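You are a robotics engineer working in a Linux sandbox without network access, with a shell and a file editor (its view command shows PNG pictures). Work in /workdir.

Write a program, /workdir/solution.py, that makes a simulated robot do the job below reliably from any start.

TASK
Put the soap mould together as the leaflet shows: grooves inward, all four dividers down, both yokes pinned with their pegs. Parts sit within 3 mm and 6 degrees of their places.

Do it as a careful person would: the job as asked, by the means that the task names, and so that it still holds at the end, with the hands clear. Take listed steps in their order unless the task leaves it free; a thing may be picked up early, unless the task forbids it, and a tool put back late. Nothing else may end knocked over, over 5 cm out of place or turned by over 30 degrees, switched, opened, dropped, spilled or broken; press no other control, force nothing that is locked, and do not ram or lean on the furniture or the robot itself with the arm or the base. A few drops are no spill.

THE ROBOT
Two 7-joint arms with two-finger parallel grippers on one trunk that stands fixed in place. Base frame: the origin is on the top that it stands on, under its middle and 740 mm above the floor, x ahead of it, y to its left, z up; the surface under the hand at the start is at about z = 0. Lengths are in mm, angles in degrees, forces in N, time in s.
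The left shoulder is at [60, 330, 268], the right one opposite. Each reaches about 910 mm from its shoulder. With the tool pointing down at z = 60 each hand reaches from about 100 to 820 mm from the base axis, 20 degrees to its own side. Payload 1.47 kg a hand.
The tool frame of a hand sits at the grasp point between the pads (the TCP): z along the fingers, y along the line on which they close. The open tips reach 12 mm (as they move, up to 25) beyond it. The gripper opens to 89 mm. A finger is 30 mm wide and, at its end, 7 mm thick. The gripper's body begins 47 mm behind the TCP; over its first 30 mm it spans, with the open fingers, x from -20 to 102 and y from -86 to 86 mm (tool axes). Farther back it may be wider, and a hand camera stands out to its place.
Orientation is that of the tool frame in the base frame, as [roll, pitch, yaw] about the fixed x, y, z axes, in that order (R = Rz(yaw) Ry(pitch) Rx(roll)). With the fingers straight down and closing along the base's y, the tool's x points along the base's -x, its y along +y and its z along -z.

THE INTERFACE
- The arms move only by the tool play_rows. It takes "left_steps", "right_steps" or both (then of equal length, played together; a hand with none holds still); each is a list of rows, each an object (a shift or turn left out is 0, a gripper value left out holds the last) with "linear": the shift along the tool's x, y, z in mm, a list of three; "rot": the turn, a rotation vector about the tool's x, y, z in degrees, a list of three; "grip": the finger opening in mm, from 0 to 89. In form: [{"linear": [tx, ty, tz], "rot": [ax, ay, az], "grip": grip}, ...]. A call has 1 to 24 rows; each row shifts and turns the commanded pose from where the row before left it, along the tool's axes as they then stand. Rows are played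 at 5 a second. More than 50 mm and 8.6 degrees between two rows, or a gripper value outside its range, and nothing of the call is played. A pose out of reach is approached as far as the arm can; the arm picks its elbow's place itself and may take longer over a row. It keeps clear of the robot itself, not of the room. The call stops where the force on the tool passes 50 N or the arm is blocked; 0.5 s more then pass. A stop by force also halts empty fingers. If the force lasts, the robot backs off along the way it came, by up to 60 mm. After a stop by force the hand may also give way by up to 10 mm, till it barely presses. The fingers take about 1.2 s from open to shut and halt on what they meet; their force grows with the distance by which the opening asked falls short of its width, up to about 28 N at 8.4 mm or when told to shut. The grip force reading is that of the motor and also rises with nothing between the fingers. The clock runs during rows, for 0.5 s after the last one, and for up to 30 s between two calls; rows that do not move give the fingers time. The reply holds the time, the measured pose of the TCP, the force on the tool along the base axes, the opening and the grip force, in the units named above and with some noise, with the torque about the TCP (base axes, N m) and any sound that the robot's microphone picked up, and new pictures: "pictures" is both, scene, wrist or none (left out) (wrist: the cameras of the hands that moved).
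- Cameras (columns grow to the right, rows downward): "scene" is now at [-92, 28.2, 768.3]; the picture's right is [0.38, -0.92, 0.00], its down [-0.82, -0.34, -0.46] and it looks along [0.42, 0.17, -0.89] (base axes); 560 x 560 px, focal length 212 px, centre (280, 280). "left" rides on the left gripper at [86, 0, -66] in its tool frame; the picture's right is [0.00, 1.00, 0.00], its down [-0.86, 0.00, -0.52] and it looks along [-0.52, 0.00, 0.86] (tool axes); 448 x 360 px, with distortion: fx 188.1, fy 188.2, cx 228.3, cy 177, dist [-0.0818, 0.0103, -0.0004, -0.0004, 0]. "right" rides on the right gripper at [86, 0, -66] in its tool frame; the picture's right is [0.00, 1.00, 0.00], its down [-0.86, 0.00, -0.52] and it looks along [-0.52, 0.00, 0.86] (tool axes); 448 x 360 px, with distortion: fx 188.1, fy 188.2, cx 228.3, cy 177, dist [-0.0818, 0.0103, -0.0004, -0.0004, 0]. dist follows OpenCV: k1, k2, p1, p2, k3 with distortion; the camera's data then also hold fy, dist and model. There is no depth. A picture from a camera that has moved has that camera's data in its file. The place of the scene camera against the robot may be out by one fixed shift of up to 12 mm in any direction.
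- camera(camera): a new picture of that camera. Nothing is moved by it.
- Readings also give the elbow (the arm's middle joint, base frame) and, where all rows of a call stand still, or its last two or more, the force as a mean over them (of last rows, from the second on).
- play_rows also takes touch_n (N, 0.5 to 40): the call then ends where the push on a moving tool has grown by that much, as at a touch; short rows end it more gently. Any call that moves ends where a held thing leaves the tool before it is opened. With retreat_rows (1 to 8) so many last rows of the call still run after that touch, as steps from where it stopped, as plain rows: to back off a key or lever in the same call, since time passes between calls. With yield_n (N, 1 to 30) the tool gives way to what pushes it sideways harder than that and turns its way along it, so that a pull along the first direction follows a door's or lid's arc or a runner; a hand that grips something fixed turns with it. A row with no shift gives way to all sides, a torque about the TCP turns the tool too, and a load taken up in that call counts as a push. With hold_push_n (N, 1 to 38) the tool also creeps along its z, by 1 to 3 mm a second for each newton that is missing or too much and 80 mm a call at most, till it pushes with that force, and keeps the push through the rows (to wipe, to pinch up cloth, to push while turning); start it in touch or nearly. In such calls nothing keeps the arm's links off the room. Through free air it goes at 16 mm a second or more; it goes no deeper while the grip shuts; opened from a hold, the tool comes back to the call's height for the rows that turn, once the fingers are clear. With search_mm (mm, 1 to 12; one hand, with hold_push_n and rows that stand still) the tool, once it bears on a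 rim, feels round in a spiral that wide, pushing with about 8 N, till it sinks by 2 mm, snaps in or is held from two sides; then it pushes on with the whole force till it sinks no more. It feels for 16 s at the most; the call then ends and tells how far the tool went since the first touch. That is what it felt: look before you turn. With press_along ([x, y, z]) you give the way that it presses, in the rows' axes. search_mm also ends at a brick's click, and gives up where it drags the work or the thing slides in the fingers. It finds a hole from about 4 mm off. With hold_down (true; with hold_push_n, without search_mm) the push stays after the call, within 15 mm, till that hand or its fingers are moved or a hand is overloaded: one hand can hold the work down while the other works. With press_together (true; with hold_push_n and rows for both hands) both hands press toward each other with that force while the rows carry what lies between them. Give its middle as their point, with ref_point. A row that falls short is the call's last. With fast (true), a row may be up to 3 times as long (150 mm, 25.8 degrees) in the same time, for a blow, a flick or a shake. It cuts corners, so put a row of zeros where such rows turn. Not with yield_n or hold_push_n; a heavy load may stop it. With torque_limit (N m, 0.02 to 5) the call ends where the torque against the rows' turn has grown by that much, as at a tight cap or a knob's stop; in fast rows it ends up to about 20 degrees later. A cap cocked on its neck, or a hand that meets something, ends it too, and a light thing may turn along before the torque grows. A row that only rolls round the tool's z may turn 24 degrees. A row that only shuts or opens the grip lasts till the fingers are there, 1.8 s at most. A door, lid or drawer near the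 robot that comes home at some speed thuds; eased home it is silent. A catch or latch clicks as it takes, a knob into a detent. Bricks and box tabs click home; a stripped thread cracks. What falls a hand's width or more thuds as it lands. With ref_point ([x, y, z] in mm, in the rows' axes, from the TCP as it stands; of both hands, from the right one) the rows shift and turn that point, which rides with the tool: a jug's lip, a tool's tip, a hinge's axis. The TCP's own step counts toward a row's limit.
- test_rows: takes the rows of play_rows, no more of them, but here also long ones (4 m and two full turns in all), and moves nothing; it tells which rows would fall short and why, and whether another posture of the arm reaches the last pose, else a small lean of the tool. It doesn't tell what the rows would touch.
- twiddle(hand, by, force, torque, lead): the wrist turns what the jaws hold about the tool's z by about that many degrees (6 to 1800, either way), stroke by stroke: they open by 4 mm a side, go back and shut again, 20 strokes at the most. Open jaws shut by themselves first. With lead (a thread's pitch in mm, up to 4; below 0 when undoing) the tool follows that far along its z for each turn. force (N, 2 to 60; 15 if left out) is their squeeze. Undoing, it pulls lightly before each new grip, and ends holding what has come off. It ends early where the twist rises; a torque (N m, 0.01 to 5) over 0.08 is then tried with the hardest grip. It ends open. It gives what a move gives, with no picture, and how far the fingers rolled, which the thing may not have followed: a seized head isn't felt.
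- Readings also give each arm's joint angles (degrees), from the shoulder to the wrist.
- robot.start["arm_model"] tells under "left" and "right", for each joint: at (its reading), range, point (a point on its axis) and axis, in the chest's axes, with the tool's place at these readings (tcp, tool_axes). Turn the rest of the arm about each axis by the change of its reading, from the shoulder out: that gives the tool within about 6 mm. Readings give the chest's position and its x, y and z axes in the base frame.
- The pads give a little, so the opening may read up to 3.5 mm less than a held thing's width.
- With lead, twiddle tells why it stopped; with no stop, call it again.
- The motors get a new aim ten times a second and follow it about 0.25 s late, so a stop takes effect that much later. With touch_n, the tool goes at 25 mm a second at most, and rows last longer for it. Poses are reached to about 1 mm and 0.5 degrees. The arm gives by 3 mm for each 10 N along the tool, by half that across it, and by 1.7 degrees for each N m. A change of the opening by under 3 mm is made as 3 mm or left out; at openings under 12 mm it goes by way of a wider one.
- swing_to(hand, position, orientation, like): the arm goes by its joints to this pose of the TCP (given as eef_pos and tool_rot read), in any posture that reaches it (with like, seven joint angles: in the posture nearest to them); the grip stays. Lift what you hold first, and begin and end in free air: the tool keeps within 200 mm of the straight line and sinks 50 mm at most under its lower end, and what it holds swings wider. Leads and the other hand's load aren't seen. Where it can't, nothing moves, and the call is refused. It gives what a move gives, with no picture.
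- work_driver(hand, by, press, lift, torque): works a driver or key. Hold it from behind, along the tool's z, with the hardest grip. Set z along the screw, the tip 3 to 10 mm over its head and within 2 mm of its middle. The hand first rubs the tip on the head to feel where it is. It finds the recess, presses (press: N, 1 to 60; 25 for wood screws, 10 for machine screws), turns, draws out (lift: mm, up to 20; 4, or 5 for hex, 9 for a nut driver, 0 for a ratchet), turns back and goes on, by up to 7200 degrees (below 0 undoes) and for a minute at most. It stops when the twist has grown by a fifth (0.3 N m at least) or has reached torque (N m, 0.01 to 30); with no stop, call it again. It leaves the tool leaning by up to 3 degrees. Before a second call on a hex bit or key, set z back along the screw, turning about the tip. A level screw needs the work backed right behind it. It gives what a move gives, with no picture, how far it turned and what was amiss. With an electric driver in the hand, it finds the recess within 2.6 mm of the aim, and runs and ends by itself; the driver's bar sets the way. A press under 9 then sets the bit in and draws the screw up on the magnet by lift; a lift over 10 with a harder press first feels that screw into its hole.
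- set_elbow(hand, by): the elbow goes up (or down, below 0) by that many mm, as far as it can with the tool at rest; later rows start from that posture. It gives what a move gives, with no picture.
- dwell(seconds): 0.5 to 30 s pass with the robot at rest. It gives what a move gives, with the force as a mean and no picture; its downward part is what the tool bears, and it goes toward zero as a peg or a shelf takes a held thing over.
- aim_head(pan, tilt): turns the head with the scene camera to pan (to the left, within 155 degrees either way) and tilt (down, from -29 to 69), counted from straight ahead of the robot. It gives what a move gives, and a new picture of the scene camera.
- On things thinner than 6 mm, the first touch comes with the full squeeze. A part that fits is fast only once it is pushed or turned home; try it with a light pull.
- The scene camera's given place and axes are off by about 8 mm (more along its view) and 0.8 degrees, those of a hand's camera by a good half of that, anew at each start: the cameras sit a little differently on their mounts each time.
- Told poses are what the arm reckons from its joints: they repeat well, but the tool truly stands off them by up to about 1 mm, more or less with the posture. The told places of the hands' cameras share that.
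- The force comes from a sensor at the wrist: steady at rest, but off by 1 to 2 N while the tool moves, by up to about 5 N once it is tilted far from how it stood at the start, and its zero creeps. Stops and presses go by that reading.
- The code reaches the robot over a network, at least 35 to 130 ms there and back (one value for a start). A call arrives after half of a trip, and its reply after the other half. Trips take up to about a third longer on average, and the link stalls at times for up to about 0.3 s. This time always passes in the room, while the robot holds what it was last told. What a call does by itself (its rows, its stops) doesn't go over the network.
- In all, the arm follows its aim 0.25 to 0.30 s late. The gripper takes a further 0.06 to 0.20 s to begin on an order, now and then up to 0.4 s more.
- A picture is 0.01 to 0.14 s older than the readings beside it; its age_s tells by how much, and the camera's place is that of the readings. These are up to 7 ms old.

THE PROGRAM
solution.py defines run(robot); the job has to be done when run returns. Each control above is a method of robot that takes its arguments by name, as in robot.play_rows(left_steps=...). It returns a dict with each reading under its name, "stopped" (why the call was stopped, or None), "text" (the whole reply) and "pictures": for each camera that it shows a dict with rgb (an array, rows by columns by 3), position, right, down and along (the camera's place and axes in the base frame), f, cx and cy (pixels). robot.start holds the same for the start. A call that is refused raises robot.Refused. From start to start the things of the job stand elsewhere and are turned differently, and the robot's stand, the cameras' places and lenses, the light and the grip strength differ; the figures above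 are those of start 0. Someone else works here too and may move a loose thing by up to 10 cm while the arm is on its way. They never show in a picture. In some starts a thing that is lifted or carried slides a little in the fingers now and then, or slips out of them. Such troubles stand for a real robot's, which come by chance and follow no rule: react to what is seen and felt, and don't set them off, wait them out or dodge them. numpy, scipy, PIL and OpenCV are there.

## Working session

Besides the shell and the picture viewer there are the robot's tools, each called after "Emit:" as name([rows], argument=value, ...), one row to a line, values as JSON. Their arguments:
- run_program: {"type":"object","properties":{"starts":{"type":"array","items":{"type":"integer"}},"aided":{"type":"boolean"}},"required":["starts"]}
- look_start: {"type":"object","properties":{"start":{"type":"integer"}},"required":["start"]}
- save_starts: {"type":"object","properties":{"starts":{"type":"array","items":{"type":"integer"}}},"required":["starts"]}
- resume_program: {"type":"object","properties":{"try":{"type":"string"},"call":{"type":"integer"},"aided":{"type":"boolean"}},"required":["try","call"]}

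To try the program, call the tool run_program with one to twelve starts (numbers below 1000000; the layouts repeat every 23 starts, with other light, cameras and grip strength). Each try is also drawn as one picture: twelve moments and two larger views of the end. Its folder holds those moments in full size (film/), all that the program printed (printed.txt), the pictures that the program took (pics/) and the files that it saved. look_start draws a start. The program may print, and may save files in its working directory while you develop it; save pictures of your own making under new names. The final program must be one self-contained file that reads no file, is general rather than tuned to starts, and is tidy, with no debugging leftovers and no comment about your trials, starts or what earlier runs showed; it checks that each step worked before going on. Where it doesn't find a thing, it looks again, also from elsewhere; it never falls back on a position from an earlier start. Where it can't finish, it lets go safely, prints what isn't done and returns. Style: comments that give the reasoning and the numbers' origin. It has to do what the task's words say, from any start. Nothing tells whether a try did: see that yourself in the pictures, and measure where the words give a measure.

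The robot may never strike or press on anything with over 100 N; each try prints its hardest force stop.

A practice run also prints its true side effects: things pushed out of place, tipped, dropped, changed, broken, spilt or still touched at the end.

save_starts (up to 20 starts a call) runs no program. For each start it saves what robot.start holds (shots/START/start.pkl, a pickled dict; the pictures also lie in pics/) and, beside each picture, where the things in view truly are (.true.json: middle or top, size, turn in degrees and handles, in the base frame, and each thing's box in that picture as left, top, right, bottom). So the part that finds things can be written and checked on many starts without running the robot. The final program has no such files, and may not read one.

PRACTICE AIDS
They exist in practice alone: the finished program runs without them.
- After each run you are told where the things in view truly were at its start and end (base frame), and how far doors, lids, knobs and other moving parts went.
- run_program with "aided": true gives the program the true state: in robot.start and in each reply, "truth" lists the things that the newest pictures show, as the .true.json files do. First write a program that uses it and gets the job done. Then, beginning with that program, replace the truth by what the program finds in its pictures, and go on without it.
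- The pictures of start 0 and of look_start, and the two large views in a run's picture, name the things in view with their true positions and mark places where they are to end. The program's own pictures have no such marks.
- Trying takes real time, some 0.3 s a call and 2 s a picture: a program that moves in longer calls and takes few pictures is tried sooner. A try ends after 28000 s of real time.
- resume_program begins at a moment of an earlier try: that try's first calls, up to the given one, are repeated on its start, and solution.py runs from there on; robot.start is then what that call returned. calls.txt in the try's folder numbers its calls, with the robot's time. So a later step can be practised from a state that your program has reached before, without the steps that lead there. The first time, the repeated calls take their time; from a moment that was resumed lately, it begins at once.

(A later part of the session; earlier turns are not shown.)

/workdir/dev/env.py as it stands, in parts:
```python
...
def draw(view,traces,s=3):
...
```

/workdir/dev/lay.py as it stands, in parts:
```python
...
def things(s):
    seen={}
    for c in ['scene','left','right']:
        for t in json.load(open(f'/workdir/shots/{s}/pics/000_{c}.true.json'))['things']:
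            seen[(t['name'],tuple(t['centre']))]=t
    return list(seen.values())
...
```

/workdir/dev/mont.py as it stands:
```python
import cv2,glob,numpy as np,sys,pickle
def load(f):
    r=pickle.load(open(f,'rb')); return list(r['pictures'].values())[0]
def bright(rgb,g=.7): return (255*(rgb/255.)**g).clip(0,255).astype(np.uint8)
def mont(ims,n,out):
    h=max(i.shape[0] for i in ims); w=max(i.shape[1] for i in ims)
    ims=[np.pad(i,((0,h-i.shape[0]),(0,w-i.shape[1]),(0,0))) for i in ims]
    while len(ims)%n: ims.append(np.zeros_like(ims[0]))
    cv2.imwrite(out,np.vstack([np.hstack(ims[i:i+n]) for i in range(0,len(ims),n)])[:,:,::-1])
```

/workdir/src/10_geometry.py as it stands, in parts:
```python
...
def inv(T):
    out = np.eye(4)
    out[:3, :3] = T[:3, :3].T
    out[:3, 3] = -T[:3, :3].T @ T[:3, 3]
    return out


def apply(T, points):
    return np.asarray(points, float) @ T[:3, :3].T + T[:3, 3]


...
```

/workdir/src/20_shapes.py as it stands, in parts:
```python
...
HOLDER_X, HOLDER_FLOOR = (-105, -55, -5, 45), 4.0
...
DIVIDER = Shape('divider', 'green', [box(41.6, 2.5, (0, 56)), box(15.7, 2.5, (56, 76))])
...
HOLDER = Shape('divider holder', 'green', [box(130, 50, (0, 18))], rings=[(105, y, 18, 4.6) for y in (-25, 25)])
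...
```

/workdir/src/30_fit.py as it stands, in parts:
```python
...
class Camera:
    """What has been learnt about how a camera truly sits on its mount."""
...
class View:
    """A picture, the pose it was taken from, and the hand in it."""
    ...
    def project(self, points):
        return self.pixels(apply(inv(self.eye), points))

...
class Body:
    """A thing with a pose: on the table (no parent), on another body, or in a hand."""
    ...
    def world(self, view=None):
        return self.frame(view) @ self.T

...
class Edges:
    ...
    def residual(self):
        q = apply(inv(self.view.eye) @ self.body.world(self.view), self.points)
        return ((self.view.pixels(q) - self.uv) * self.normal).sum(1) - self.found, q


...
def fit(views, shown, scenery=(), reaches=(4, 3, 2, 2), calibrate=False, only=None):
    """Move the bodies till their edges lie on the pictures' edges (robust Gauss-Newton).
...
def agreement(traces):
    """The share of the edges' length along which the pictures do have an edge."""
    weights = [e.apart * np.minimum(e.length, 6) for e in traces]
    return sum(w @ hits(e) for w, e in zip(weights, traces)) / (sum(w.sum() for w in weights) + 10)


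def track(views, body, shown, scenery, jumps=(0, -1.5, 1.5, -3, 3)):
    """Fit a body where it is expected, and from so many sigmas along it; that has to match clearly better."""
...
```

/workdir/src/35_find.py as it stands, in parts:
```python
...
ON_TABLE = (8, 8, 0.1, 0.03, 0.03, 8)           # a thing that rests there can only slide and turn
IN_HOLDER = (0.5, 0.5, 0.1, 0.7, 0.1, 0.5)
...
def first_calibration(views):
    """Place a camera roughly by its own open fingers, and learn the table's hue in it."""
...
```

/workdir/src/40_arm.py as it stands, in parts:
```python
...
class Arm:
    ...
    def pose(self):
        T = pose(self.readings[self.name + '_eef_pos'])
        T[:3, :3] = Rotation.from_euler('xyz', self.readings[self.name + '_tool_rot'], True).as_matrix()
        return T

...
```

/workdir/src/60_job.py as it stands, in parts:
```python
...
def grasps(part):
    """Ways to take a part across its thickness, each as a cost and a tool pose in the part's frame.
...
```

```bash
cd /workdir && tail -n +12 runs/013_start3/log.txt; echo; tail -n +12 runs/013_start8/log.txt | head -64
```

```text
plan grooved side 1.13 ('left', array([ 126.06, -115.45,    0.11]), array([ 0. , 45.5]), 'grasp', array([ 0.  , -0.  , 64.84]), np.float64(-1.2246467991473532e-16))
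check grooved side 0.78 [ 0.57 -0.13  0.04  0.01  0.   -0.01]
grip 16.00 [-0.2 -0.4  0.3]
 sight 0.69 0.92 hand [-2.41  0.32  3.38  0.36 -1.55  0.17] base [-0.19 -0.14  0.05] slack [-0.    0.05 -0.08] k001
 sight 0.90 0.50 hand [ 2.16 -0.07 -0.57 -0.04  1.28 -0.19] base [ 0.07 -0.    0.01] slack [ 0.02 -0.08  0.15] k002
 in None [-0.2 -0.5 -1.3]
 down stopped in row 4 (le [-0.8  0.   1.1] [-0.63 -0.04 -0.26 -0.1   0.05  0.18]
 sight 0.88 0.68 hand [-0.17 -0.   -0.18  0.   -0.16 -0.04] base [0.02 5.74 0.12] slack [ 0.   -0.01 -0.01] k003
 seated 4.43 [ 3.93  0.29  0.15 -0.08  0.33  0.04]
TROUBLE the grooved side did not go down
plan grooved side 0.15 ('left', array([-0.41,  0.25, 67.47]), array([ 0. , 45.5]), 'grasp', array([-0.1 ,  0.62, 67.47]), np.float64(0.007498156779343077))
 sight 0.68 0.91 hand [-2.15  0.06  0.89  0.06 -1.13  0.21] base [ 0.17 -2.43  0.05] slack [0. 0. 0.] k004
 sight 0.88 0.51 hand [ 2.19 -0.1  -0.77 -0.06  1.17 -0.15] base [ 0.1  -0.   -0.03] slack [ 0.03 -0.17  0.31] k005
 in None [-0.3 -0.1 -1.3]
 down stopped in row 5 (le [-0.8 -0.1  1. ] [-0.52 -0.28 -0.13 -0.11  0.08  0.11]
 sight 0.87 0.67 hand [-0.14 -0.   -0.11  0.03 -0.15 -0.05] base [-0.01  1.5   0.11] slack [-0.   -0.03  0.05] k006
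 seated 0.97 [-0.15  0.28  0.07 -0.08  0.35  0.01]
 placed 0.92 [ 0.83 45.63 10.99] [ 0.83  0.13 -0.01  0.16  0.02  0.01] k007
plan grooved side 1.72 ('left', array([237.77, 452.78,   0.14]), array([  0. , -45.5]), 'grasp', array([-0.  ,  0.  , 64.84]), np.float64(-1.2246467991473532e-16))
check grooved side 0.85 [-0.67 -0.93 -0.01  0.   -0.    0.18]
grip 16.00 [-0.2 -0.1 -0.1]
 sight 0.79 0.87 hand [-0.63  0.2  -0.02  0.21 -0.68  0.28] base [ 0.7  -0.18 -0.11] slack [-0.    0.32 -0.53] k008
 sight 0.90 0.56 hand [ 1.07  0.01 -0.12  0.    0.74 -0.18] base [-0.42 -0.13  0.03] slack [-0.14  0.15 -0.18] k009
 in None [-0.7  0.  -1.5]
 down stopped in row 5 (le [-1.  -0.4  0.8] [ 0.46  0.28  0.11 -0.11  0.01 -0.16]
 sight 0.88 0.76 hand [-0.18 -0.   -0.13  0.06 -0.21 -0.08] base [ 0.13  0.2  -0.16] slack [ 0.    0.   -0.01] k010
 seated 1.13 [ 0.9   0.18  0.06 -0.1  -0.19  0.11]
 placed 0.94 [ -0.39 -45.8   11.08] [-0.39 -0.3   0.08  0.24  0.02  0.07] k011
plan end block 0.94 ('right', array([154.18, 128.06,   0.07]), array([104.2,   0. ]), 'grasp', array([-0.  ,  0.  , 57.32]), np.float64(-1.2246467991473532e-16))
check end block 0.87 [-0.76 -0.56  0.02  0.    0.   -0.18]
grip 18.00 [0.7 0.5 0. ]
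 sight 0.78 0.86 hand [ 0.12  0.1  -0.45  0.11 -0.25 -0.07] base [-0.62 -0.02  0.02] slack [-0.    0.07 -0.12] k012
 sight 0.78 0.57 hand [ 0.13 -0.03 -0.09 -0.02  0.08 -0.05] base [-0.27  0.04 -0.09] slack [ 0.01  0.06 -0.27] k013
 miss [-0.25 -0.31  0.06  0.16 -0.    0.09]
 in None [ 0.5 -0.1 -0.1]
 down stopped in row 7 (ri [0.7 0.3 1.1] [-0.54  0.17  0.56  0.16 -0.   -0.01]
 sight 0.72 0.75 hand [ 0.31  0.01 -0.34 -0.06 -0.16  0.06] base [ 0.16 -0.06  0.05] slack [-0.    0.07 -0.12] k014
 seated 1.36 [ 0.52 -0.    1.02  0.18 -0.22 -0.36]
 placed 0.91 [104.2   -0.7   20.13] [ 0.07 -0.63  0.13  0.03  0.   -0.24] k015
plan end block 2.02 ('left', array([405.31, 262.72,   0.16]), array([-104.2,    0. ]), 'grasp', array([-0.  ,  0.  , 57.32]), np.float64(-1.2246467991473532e-16))
check end block 0.86 [-0.32 -0.81  0.04  0.    0.   -0.2 ]
grip 18.00 [-0.2 -0.3 -0.4]
TROUBLE lifting the end block was stopped: stopped in row 4 (left hand): the held thing left the tool; the commanded pose is now the measured one

plan grooved side 0.45 ('left', array([ 284.31, -199.86,    0.43]), array([  0. , -45.5]), 'grasp', array([ 0.  , -0.  , 64.84]), np.float64(-1.2246467991473532e-16))
check grooved side 0.89 [ 0.44  0.79 -0.34 -0.01  0.03  0.16]
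grip 16.10 [ 0.  -0.8  0.4]
 sight 0.83 0.85 hand [-1.4   0.09 -0.01  0.41 -0.4   0.02] base [-0.77  0.54  0.  ] slack [-0.    0.05 -0.08] k001
 sight 0.84 0.61 hand [ 0.23 -0.14 -0.03  0.1   0.17  0.07] base [-0.    0.17  0.05] slack [-0.06 -0.04  0.06] k002
 in None [-0.2 -0.2 -1. ]
 down stopped in row 4 (le [-0.3 -0.3  0.6] [ 0.56  0.2  -0.05 -0.17  0.17  0.02]
 sight 0.89 0.77 hand [-0.03 -0.01 -0.08 -0.09 -0.04  0.03] base [ 0.4  -0.23 -0.1 ] slack [ 0.   -0.01  0.01] k003
 seated 1.25 [ 0.38  0.64  0.08 -0.21  0.24  0.03]
 placed 0.96 [  0.38 -45.68  10.98] [ 0.38 -0.18 -0.02 -0.05 -0.    0.  ] k004
plan grooved side 0.98 ('left', array([247.05, 490.93,   0.26]), array([ 0. , 45.5]), 'grasp', array([ 0.  , -0.  , 64.84]), np.float64(-1.2246467991473532e-16))
check grooved side 0.93 [ 0.21 -0.9   0.05 -0.01  0.    0.06]
grip 16.10 [ 0.  -0.3  0.1]
 sight 0.66 0.79 hand [ 0.   -0.14 -0.78  0.58 -0.63  0.15] base [ 0.37 -0.18 -0.17] slack [-0.    0.32 -0.53] k005
 sight 0.85 0.64 hand [ 0.18 -0.1  -0.06  0.05  0.06 -0.01] base [ 0.04 -0.4   0.18] slack [-0.13  0.14 -0.22] k006
 in None [-1.1 -0.6 -0.6]
 down stopped in row 5 (le [-0.3 -0.3  1.9] [-0.61  0.11  0.61  0.1   0.12  0.03]
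 sight 0.88 0.86 hand [-0.17 -0.19 -0.02  0.08 -0.2   0.  ] base [ 0.41 -1.18  0.07] slack [-0.    0.1  -0.16] k007
 seated 1.38 [-0.6   0.48  0.39  0.21  0.27 -0.11]
 placed 0.93 [-0.09 45.39 11.06] [-0.09 -0.11  0.06  0.12 -0.   -0.12] k008
plan end block 0.77 ('right', array([324.25, 260.26,   0.3 ]), array([-104.2,    0. ]), 'grasp', array([-0.  ,  0.  , 57.32]), np.float64(-1.2246467991473532e-16))
check end block 0.91 [   0.88   -0.     -0.31    0.      0.   -179.94]
grip 18.00 [-0.4  0.1  0.6]
 sight 0.75 0.85 hand [-1.63  0.3  -0.46  0.01 -0.58  0.12] base [ 0.45  0.01 -0.15] slack [ 0.    0.16 -0.27] k009
 sight 0.76 0.60 hand [-0.07  0.02 -0.11  0.07 -0.11  0.05] base [-0.01  0.15  0.05] slack [ 0.    0.2  -0.23] k010
 miss [ 0.17 -0.45  0.01 -0.04  0.04  0.04]
 in None [ 0.  -2.6 -0.1]
 down stopped in row 6 (ri [ 0.  -0.8  1.1] [ 0.08 -0.54  0.41 -0.04 -0.16  0.04]
 sight 0.70 0.86 hand [ 1.52  0.01 -0.56  0.01  0.78 -0.15] base [-0.23  0.82  0.09] slack [ 0.    0.22 -0.36] k011
 seated 2.46 [-1.51 -0.36  1.36 -0.06  0.65  0.31]
 placed 0.94 [-104.24    0.64   20.02] [-0.32  0.49  0.02 -0.01 -0.2   0.31] k012
plan end block 3.31 ('right', array([196.1 , 289.21,   0.31]), array([104.2,   0. ]), 'grasp', array([ 1.94, -0.  , 60.36]), np.float64(-0.258819045102521))
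check end block 0.76 [  1.01  -0.07  -0.32   0.02  -0.01 179.9 ]
grip 18.00 [-0.4  0.4  1.6]
 sight 0.70 0.86 hand [-1.56  0.14 -0.26 -0.04 -0.66 -0.1 ] base [-0.55 -0.7   0.02] slack [ 0.    0.32 -0.31] k013
 sight 0.71 0.65 hand [ 0.17  0.08 -0.4  -0.02 -0.09  0.01] base [0.02 0.03 0.03] slack [ 0.01  0.4  -0.4 ] k014
 miss [ 0.24  0.47 -0.13  0.07 -0.04  0.14]
 in None [-0.5  0.3 -0.6]
 down stopped in row 6 (ri [-0.5  0.   0.7] [-1.39  0.28  0.97  0.07  0.06  0.14]
 sight 0.75 0.88 hand [ 1.13  0.05 -0.95  0.08  0.35 -0.05] base [-0.08  0.02  0.02] slack [ 0.    0.12 -0.11] k015
 seated 2.01 [-0.51  0.47  1.42  0.15 -0.37  0.26]
 placed 0.94 [104.6    1.1   20.15] [ 0.28  0.97  0.15 -0.02  0.17  0.18] k016
plan divider 0.68 ('right', array([-105.02,    0.09,    3.97]), array([-19.5,   0. ]), 'grasp', array([ 0.  , -0.  , 76.95]), np.float64(-1.2246467991473532e-16))
check divider holder 0.79 [ 0.06  0.31 -0.06 -0.02  0.   -0.04]
grip 4.70 [-0.4  0.4  0.3]
 sight 0.52 0.87 hand [ 4.34  0.21 -1.72  0.11  2.03  0.01] base [ 0.74  0.4  -0.  ] slack [ 0.    0.15 -0.25] k017
 sight 0.55 0.63 hand [ 0.08  0.02 -0.14 -0.05  0.   -0.01] base [-0.03 -0.07  0.  ] slack [ 0.01  0.17 -0.3 ] k018
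 miss [-0.07  0.11  0.53 -0.06  0.11  0.27]
 in stopped in row 6 (ri [0.  0.3 0.8]
 down stopped in row 6 (ri [0.  0.3 0.8] [ 0.21  0.15 57.43  0.04  0.21  0.27]
 sight 0.57 0.89 hand [ 1.14  0.04 -0.19 -0.    0.7  -0.03] base [ 0.11 -0.25 -0.02] slack [ 0.    0.11 -0.17] k019
 seated 58.08 [ 1.9  -0.19 57.68 -0.02 -0.5   0.34]
TROUBLE the divider did not go down
plan divider 0.37 ('right', array([ 5.55,  0.27, 74.91]), array([-19.5,   0. ]), 'grasp', array([-1.97,  0.35, 75.08]), np.float64(-0.047708816461359174))
 sight 0.53 0.89 hand [-0.39  0.11  0.1  -0.04 -0.25  0.06] base [-0.25  0.29  0.  ] slack [ 0.    0.17 -0.25] k020
 sight 0.57 0.64 hand [ 1.7  -0.06  0.72  0.01  1.58 -0.1 ] base [0.15 0.02 0.04] slack [-0.05  0.12 -0.17] k021
 miss [-0.18 -0.01 -0.07  0.01  0.1   0.05]
 in stopped in row 8 (ri [-0.5  0.3  0.9]
 down stopped in row 8 (ri [-0.5  0.3  0.9] [ 0.64 -0.5  55.23  0.01  0.1   0.05]
 sight 0.56 0.86 hand [-1.46 -0.04 -0.66  0.04 -1.37 -0.07] base [ 0.1  -0.14  0.03] slack [ 0.    0.26 -0.37] k022
 seated 57.14 [-0.19 -0.5  56.05  0.06  1.48  0.13]
TROUBLE the divider did not go down
plan divider 0.37 ('right', array([ 5.4 ,  0.28, 75.06]), array([-19.5,   0. ]), 'grasp', array([-1.88,  0.38, 75.23]), np.float64(-0.046834757421167716))
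 sight 0.53 0.87 hand [-0.55  0.13  0.   -0.04 -0.38  0.08] base [-0.16  0.18 -0.08] slack [-0.   -0.07  0.1 ] k023
```

```bash
cd /workdir/dev && cat > kk.py <<'E'
import sys,cv2
from mont import mont
# kk.py cols x0,y0,x1,y1 run:k ...
n=int(sys.argv[1]);x0,y0,x1,y1=map(int,sys.argv[2].split(','))
mont([cv2.imread('../runs/%s/k%03d.jpg'%(a.split(':')[0],int(a.split(':')[1])))[y0:y1,x0:x1,::-1] for a in sys.argv[3:]],n,'a.png')
E
python kk.py 3 250,100,650,660 013_start8:17 013_start8:18 013_start8:13; tail -5 ../runs/013_start3/calls.txt; ls ../runs/013_start3/film
```

```text
155 252.4 s play_rows
156 254.8 s play_rows
157 256.2 s play_rows
158 258.1 s play_rows
159 259.4 s play_rows
00_0s.png
01_19s.png
02_34s.png
03_52s.png
04_88s.png
05_105s.png
06_117s.png
07_143s.png
08_169s.png
09_204s.png
10_229s.png
11_259s.png
```

View /workdir/dev/a.png

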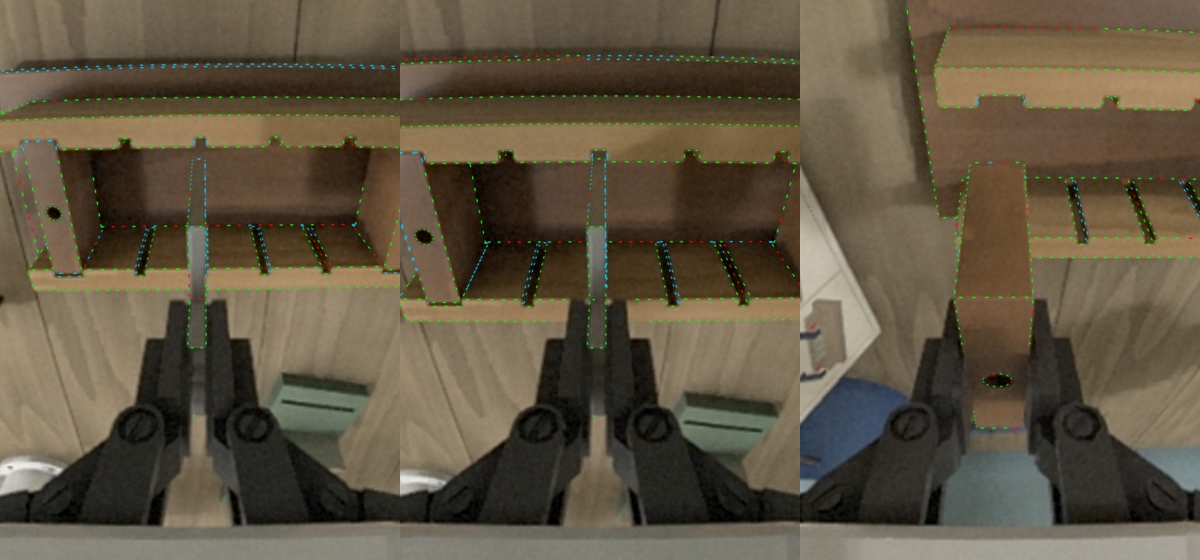

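```bash
cd /workdir/dev && python - <<'E'
import cv2
im=cv2.imread('../runs/013_start3/film.png');print(im.shape)
h,w=im.shape[:2]
cv2.imwrite('a.png',im[int(h*.52):])
E
```

```text
(1000, 1280, 3)
```

View /workdir/dev/a.png

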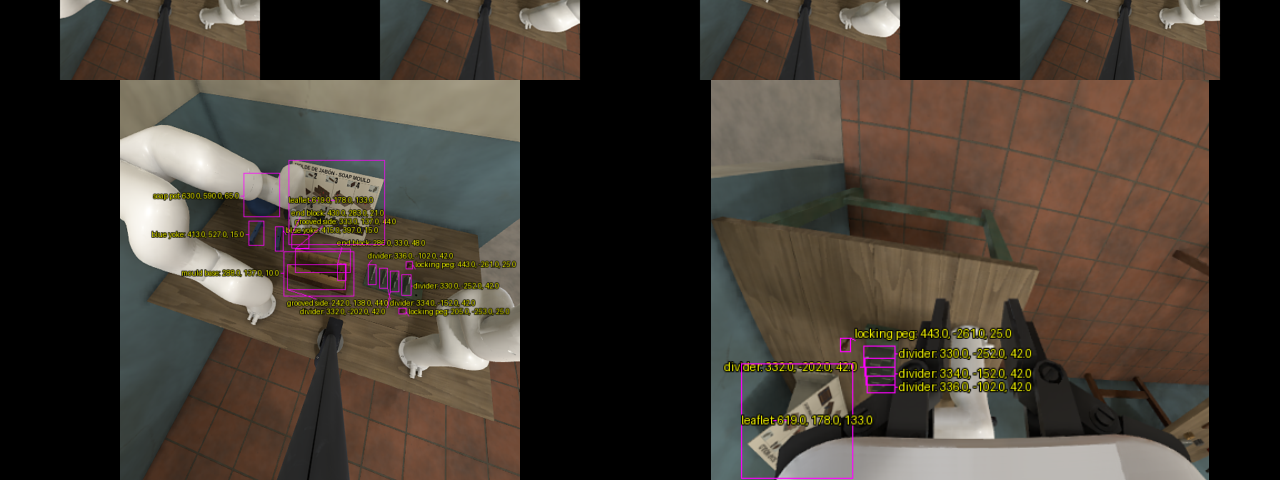

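```bash
cd /workdir && cat > solution.py <<'E'
def run(robot):
    print(robot.start['text'][:200])
    r=robot.camera(camera='left')
    robot.dwell(seconds=2)
    robot.play_rows(left_steps=[{'linear':[0,0,-20]}]*5,pictures='wrist')
E
```

```text
(no output)
```

Emit:
resume_program(try="013_start3", call=159, aided=true)

```text
start 3: the program ran to its end; ended at 264 s after 3 calls; force stops 0; side effects: none; picture: runs/014_start3/film.png
truly, at the start (base frame, mm): mould base middle [287.0, 132.0, 10.0], turned -90.0 degrees; grooved side middle [237.0, 452.0, 33.0], turned 98.0 degrees; end block middle [154.0, 127.0, 28.0], turned 42.0 degrees; blue yoke middle [415.0, 397.0, 15.0], turned 106.0 degrees; locking peg middle [205.0, -253.0, 25.0], turned 168.0 degrees; grooved side middle [127.0, -116.0, 33.0], turned -70.0 degrees; end block middle [405.0, 262.0, 28.0], turned -169.0 degrees; blue yoke middle [413.0, 527.0, 15.0], turned 93.0 degrees; locking peg middle [443.0, -261.0, 25.0], turned -174.0 degrees; divider middle [336.0, -102.0, 42.0], turned -92.0 degrees; divider middle [334.0, -152.0, 42.0], turned -92.0 degrees; divider middle [332.0, -202.0, 42.0], turned -92.0 degrees; divider middle [330.0, -252.0, 42.0], turned -92.0 degrees; leaflet middle [619.0, 178.0, 133.0], turned -92.0 degrees; soap pot middle [630.0, 590.0, 65.0], turned -82.0 degrees; divider holder middle [332.0, -207.0, 9.0], turned -92.0 degrees
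truly, at the end (base frame, mm): mould base middle [288.0, 137.0, 10.0], turned -90.0 degrees; grooved side middle [242.0, 138.0, 44.0], turned 90.0 degrees; end block middle [286.0, 33.0, 48.0], turned 89.0 degrees; blue yoke middle [415.0, 397.0, 15.0], turned 106.0 degrees; locking peg middle [205.0, -253.0, 25.0], turned 168.0 degrees; grooved side middle [333.0, 137.0, 44.0], turned -90.0 degrees; end block middle [434.0, 283.0, 9.0], turned 7.0 degrees; blue yoke middle [413.0, 527.0, 15.0], turned 93.0 degrees; locking peg middle [443.0, -261.0, 25.0], turned -174.0 degrees; divider middle [336.0, -102.0, 42.0], turned -92.0 degrees; divider middle [334.0, -152.0, 42.0], turned -92.0 degrees; divider middle [332.0, -202.0, 42.0], turned -92.0 degrees; divider middle [330.0, -252.0, 42.0], turned -92.0 degrees; leaflet middle [619.0, 178.0, 133.0], turned -92.0 degrees; soap pot middle [630.0, 590.0, 65.0], turned -82.0 degrees
time: 259.4
left_eef_pos: [405.4, 261.6, 128.6]
left_tool_rot: [-179.9, 0.1, -78.9]
left_ft_force: [0.1, -0.5, -0.4]
left_wrist_torque: [0.06, 0.0, 0.0]
left_gripper_width: 0.0
left_finger_force: 19.1
```

```bash
cd /workdir/dev && ls ../runs/014_start3/pics && python - <<'E'
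import cv2,glob
from mont import mont,bright
mont([bright(cv2.imread(f)[:,:,::-1]) for f in sorted(glob.glob('../runs/014_start3/pics/*left.png'))],2,'a.png')
E
```

```text
190_left.json
190_left.png
192_left.json
192_left.png
```

View /workdir/dev/a.png

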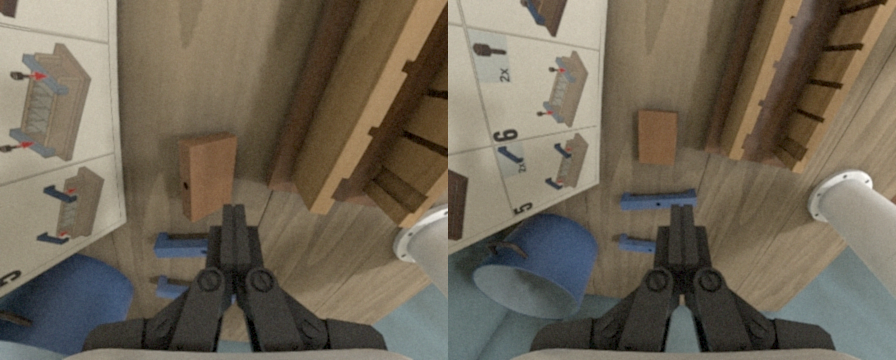

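```bash
cd /workdir/dev && python - <<'E'
exec(open('env.py').read())
L=pickle.load(open('../runs/013_start8/looks.pkl','rb'))
idx=[i for i,l in enumerate(L) if 22<l[2]<24];print(idx,[round(l[2]) for l in L])
i=idx[0]
z=lambda im,s:cv2.resize(bright(im),None,fx=s,fy=s,interpolation=cv2.INTER_CUBIC)
mont([z(L[i][0]['rgb'][40:290,130:430],3),z(L[i+2][0]['rgb'][115:265,195:255],5)],2,'a.png')
E
```

```text
[32] [89, 89, 89, 89, 89, 89, 89, 89, 89, 89, 89, 89, 34, 16, 16, 16, 28, 34, 16, 16, 16, 28, 36, 18, 18, 18, 30, 36, 18, 18, 18, 30, 23, 5, 5, 5, 5, 5, 5, 5, 5, 5, 5, 5, 5, 5, 5, 5, 5, 5, 5, 5, 5, 5, 5, 5, 5]
```

View /workdir/dev/a.png

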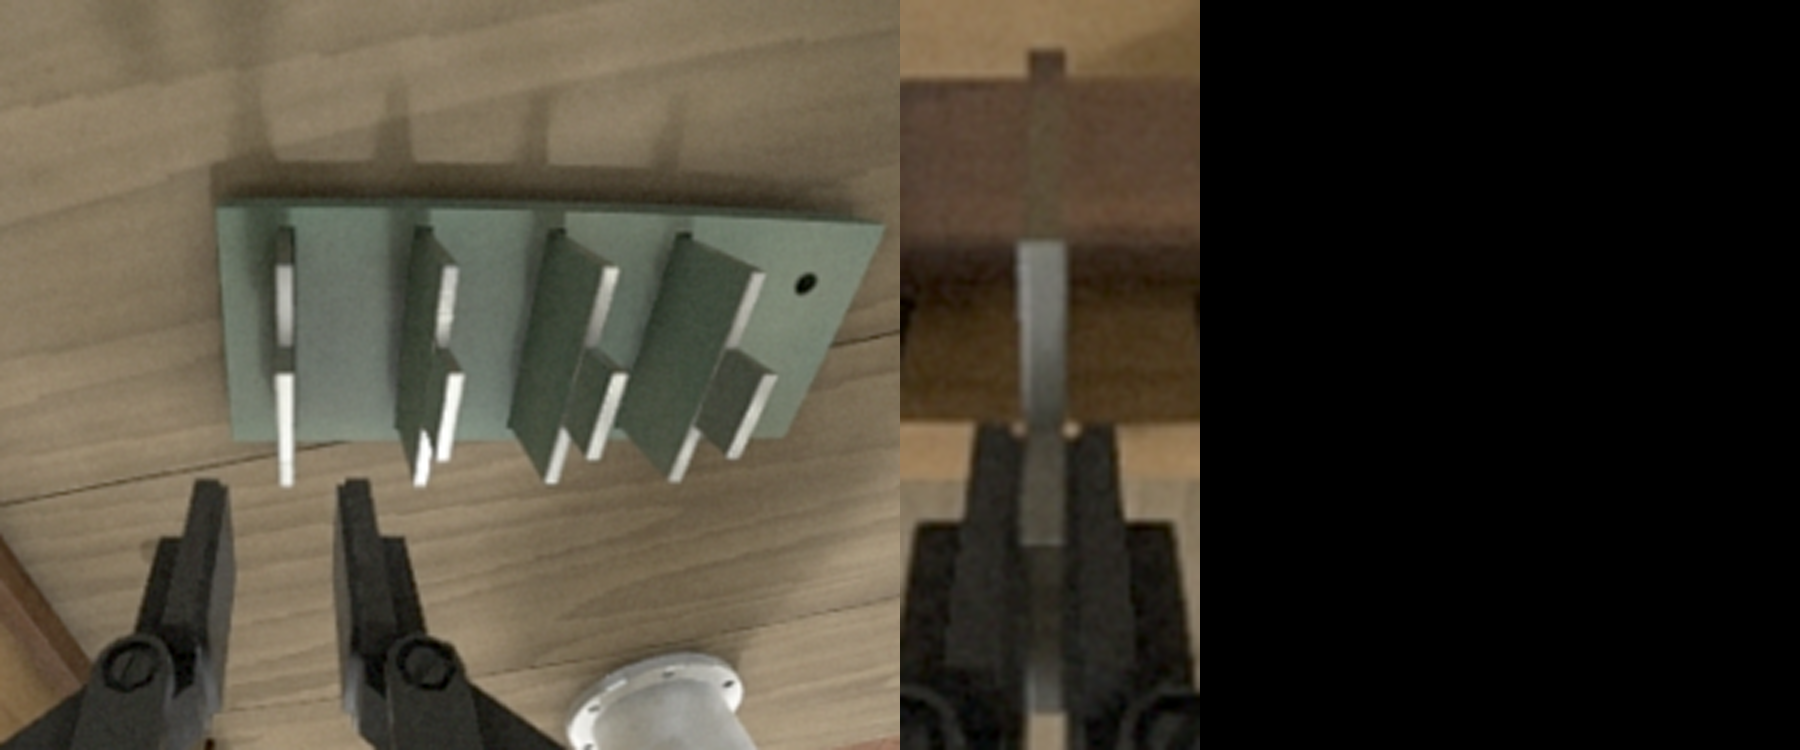

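```bash
cd /workdir/dev && cat > t_div.py <<'E'
exec(open('env.py').read())
L=pickle.load(open('../runs/013_start8/looks.pkl','rb'))
def V(i):
    p,h,o,e,t=L[i];c=Camera();c.error=e;c.table_hue=t;return View(p,c,h,o)
v=V(32)
holder=Body(HOLDER,pose((389,-239,0),(0,0,-103)),ON_TABLE)
D=[Body(DIVIDER,pose((x,0,4),(0,0,90)),IN_HOLDER,holder) for x in HOLDER_X]
track([v],holder,[holder]+D,[holder]+D)
tr=fit([v],[holder]+D,(),(3,2,2))
print([d.T[:3,3] for d in D])
def show(tr):
  rows={}
  for e in tr:
    if e.body.shape is not DIVIDER: continue
    r,q=e.residual()
    for k in np.unique(e.edge):
        m=(e.edge==k)&(e.weight>.05)
        if m.sum():
            a,b=DIVIDER.edges[k]
            if a[1]!=b[1]:
                # px per mm upward
                up=((e.view.project(apply(e.body.world(e.view),e.points[m]+(0,0,1)))-e.view.project(apply(e.body.world(e.view),e.points[m])))*e.normal[m]).sum(1)
                rows.setdefault((a[0],a[2]),[]).append(round(float((-r[m]/up).mean()),1))
  for k in rows: print(k,'edge is higher by mm',rows[k])
show(tr)
d=D[0];g=[g for c,g in grasps(d) if (d.world()@g)[:3,0]@v.tool[:3,0]>.9][0]
for i in (33,34,36,37):
    w=V(i);p=Body(DIVIDER,inv(g),(.01,.3,.01,.3,.01,.3),'right')
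    tr=fit([w],[p],(),(4,3,3),only=p);print(i);show(tr)
E
python t_div.py
```

```text
[array([-105.22,   -0.07,    3.99]), array([-55.28,  -0.06,   3.99]), array([-5.16, -0.02,  3.99]), array([44.88, -0.01,  3.99])]
(np.float64(-41.6), np.float64(56.0)) edge is higher by mm [0.0, 0.2, -0.2, 0.1]
(np.float64(15.7), np.float64(56.0)) edge is higher by mm [0.1, 1.3, 1.1]
(np.float64(41.6), np.float64(56.0)) edge is higher by mm [0.2, 0.0]
(np.float64(-15.7), np.float64(76.0)) edge is higher by mm [-0.6, -0.2, -0.0, 0.7]
(np.float64(15.7), np.float64(76.0)) edge is higher by mm [0.0, -0.2, 0.1]
33
(np.float64(41.6), np.float64(0.0)) edge is higher by mm [-0.8]
(np.float64(15.7), np.float64(56.0)) edge is higher by mm [-1.5]
(np.float64(41.6), np.float64(56.0)) edge is higher by mm [-1.5]
(np.float64(-15.7), np.float64(76.0)) edge is higher by mm [-0.1]
(np.float64(15.7), np.float64(76.0)) edge is higher by mm [0.7]
34
(np.float64(41.6), np.float64(0.0)) edge is higher by mm [-1.5]
(np.float64(15.7), np.float64(56.0)) edge is higher by mm [-0.9]
(np.float64(41.6), np.float64(56.0)) edge is higher by mm [-1.5]
(np.float64(-15.7), np.float64(76.0)) edge is higher by mm [-0.1]
(np.float64(15.7), np.float64(76.0)) edge is higher by mm [0.8]
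36
(np.float64(15.7), np.float64(56.0)) edge is higher by mm [-1.4]
(np.float64(41.6), np.float64(56.0)) edge is higher by mm [-1.6]
(np.float64(-15.7), np.float64(76.0)) edge is higher by mm [-0.1]
(np.float64(15.7), np.float64(76.0)) edge is higher by mm [0.7]
37
(np.float64(41.6), np.float64(0.0)) edge is higher by mm [-0.8]
(np.float64(41.6), np.float64(56.0)) edge is higher by mm [-1.4]
```

```bash
cd /workdir/dev && python - <<'E'
import lay
seen=set()
for s in (0,3,20):
  for t in lay.things(s):
    if t['name'] not in seen: seen.add(t['name']);print({k:v for k,v in t.items() if k not in('box','boxes')})
E
ls ../runs/00[2456]_start1 | head -40
```

```text
{'name': 'mould base', 'centre': [322.0, 222.0, 10.0], 'size': [300.0, 144.0, 20.0], 'yaw': -77.0, 'tilt': 0, 'foot_top_z': [0.0, 20.0]}
{'name': 'grooved side', 'centre': [242.0, 544.0, 33.0], 'size': [260.0, 16.0, 66.0], 'yaw': 92.0, 'tilt': 0, 'foot_top_z': [0.0, 66.0]}
{'name': 'end block', 'centre': [163.0, 220.0, 28.0], 'size': [18.0, 83.0, 57.0], 'yaw': 12.0, 'tilt': 0, 'foot_top_z': [0.0, 57.0]}
{'name': 'locking peg', 'centre': [291.0, 26.0, 25.0], 'size': [18.0, 18.0, 49.0], 'yaw': -107.0, 'tilt': 0, 'foot_top_z': [0.0, 49.0]}
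{'name': 'blue yoke', 'centre': [346.0, 574.0, 15.0], 'size': [20.0, 136.0, 30.0], 'yaw': -162.0, 'tilt': 0, 'foot_top_z': [0.0, 30.0]}
{'name': 'divider', 'centre': [337.0, -49.0, 42.0], 'size': [5.0, 83.0, 76.0], 'yaw': -81.0, 'tilt': 0, 'foot_top_z': [4.0, 80.0]}
{'name': 'divider holder', 'centre': [353.0, -152.0, 9.0], 'size': [260.0, 100.0, 18.0], 'yaw': -81.0, 'tilt': 0, 'foot_top_z': [0.0, 18.0]}
{'name': 'leaflet', 'centre': [599.0, 236.0, 133.0], 'size': [420.0, 193.0, 265.0], 'yaw': -85.0, 'tilt': 0, 'foot_top_z': [0.0, 265.0]}
{'name': 'soap pot', 'centre': [630.0, 690.0, 65.0], 'size': [281.0, 190.0, 130.0], 'yaw': -82.0, 'tilt': 0, 'foot_top_z': [0.0, 130.0]}
../runs/002_start1:
pics

../runs/004_start1:
calls.txt
film
film.png
pics
printed.txt
snap001_left_leaf.pkl
snap002_left_leaf.pkl
snap003_left_leaf.pkl
snap004_left_leaf.pkl
snap005_left_leaf.pkl
snap006_left_leaf.pkl
snap007_left_leaf.pkl
snap008_left_leaf.pkl
snap009_left_leaf.pkl
solution.py

../runs/005_start1:
calls.txt
film
film.png
pics
printed.txt
snap001_left_base.pkl
snap002_left_base.pkl
snap003_left_base.pkl
snap004_left_base.pkl
snap005_left_yoke.pkl
snap006_left_yoke.pkl
snap007_left_yoke.pkl
snap008_left_end.pkl
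snap009_left_end.pkl
snap010_left_end.pkl
snap011_left_side.pkl
snap012_left_side.pkl
snap013_left_side.pkl
snap014_right_div.pkl
```

```bash
cd /workdir/dev && ls ../runs/00[56]_start1 | grep -i div; cat > t_div2.py <<'E'
exec(open('env.py').read())
import lay
tr=lay.things(1)
cam=Camera()
V=[View(load(f),cam,'right') for f in sorted(glob.glob('../runs/00[56]_start1/*right_div*.pkl'))]
first_calibration(V);print(len(V),cam.error)
h=[t for t in tr if t['name']=='divider holder'][0]
holder=Body(HOLDER,pose(h['centre'][:2]+[0],(0,0,h['yaw'])),ON_TABLE)
D=[Body(DIVIDER,pose((x,0,4),(0,0,90)),(.5,.5,.01,.7,.01,.5),holder) for x in HOLDER_X]
track(V,holder,[holder]+D,[holder]+D)
T=fit(V,[holder]+D,(),(4,3,2,2),calibrate=True);print(cam.error,agreement(T),[d.T[:3,3] for d in D])
rows={}
for e in T:
    if e.body.shape is not DIVIDER: continue
    r,q=e.residual();W=e.body.world()
    for k in np.unique(e.edge):
        m=(e.edge==k)&(e.weight>.1);a,b=DIVIDER.edges[k]
        if not m.sum() or a[1]!=b[1]: continue
        d=(0,0,1) if a[2]==b[2] else (np.sign(a[0]),0,0)
        up=((e.view.project(apply(W,e.points[m]+d))-e.view.project(apply(W,e.points[m])))*e.normal[m]).sum(1)
        key=('z',a[2]) if a[2]==b[2] else ('x',abs(a[0]))
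        rows.setdefault(key,[]).extend(zip(-r[m],up,e.weight[m]))
for k,v in rows.items():
    r,u,w=np.array(v).T;print(k,len(r),(w*r*u).sum()/(w*u*u).sum(),np.abs(u).mean())
mont([draw(v,T,2)[100:560,150:750] for v in V[:4]],2,'a.png')
E
python t_div2.py
```

```text
snap014_right_div.pkl
snap015_right_div.pkl
snap016_right_div.pkl
snap017_right_div.pkl
4 [ 6.3 -0.2 11.2  0.   0.   0. ]
[ 5.39 -0.86 11.38 -0.49  0.06 -0.2 ] 0.9386135079574108 [array([-104.36,   -0.07,    4.  ]), array([-54.41,  -0.08,   4.  ]), array([-4.65,  0.16,  4.  ]), array([45.24,  0.08,  4.  ])]
('z', np.float64(56.0)) 254 -0.06398717350553892 0.6072427086897317
('z', np.float64(76.0)) 171 0.030167264189140397 0.6986979766493437
('x', np.float64(41.6)) 124 0.08108161505555214 0.8940221779493269
('x', np.float64(15.7)) 77 -0.0722169824380594 1.0894098841168722
```

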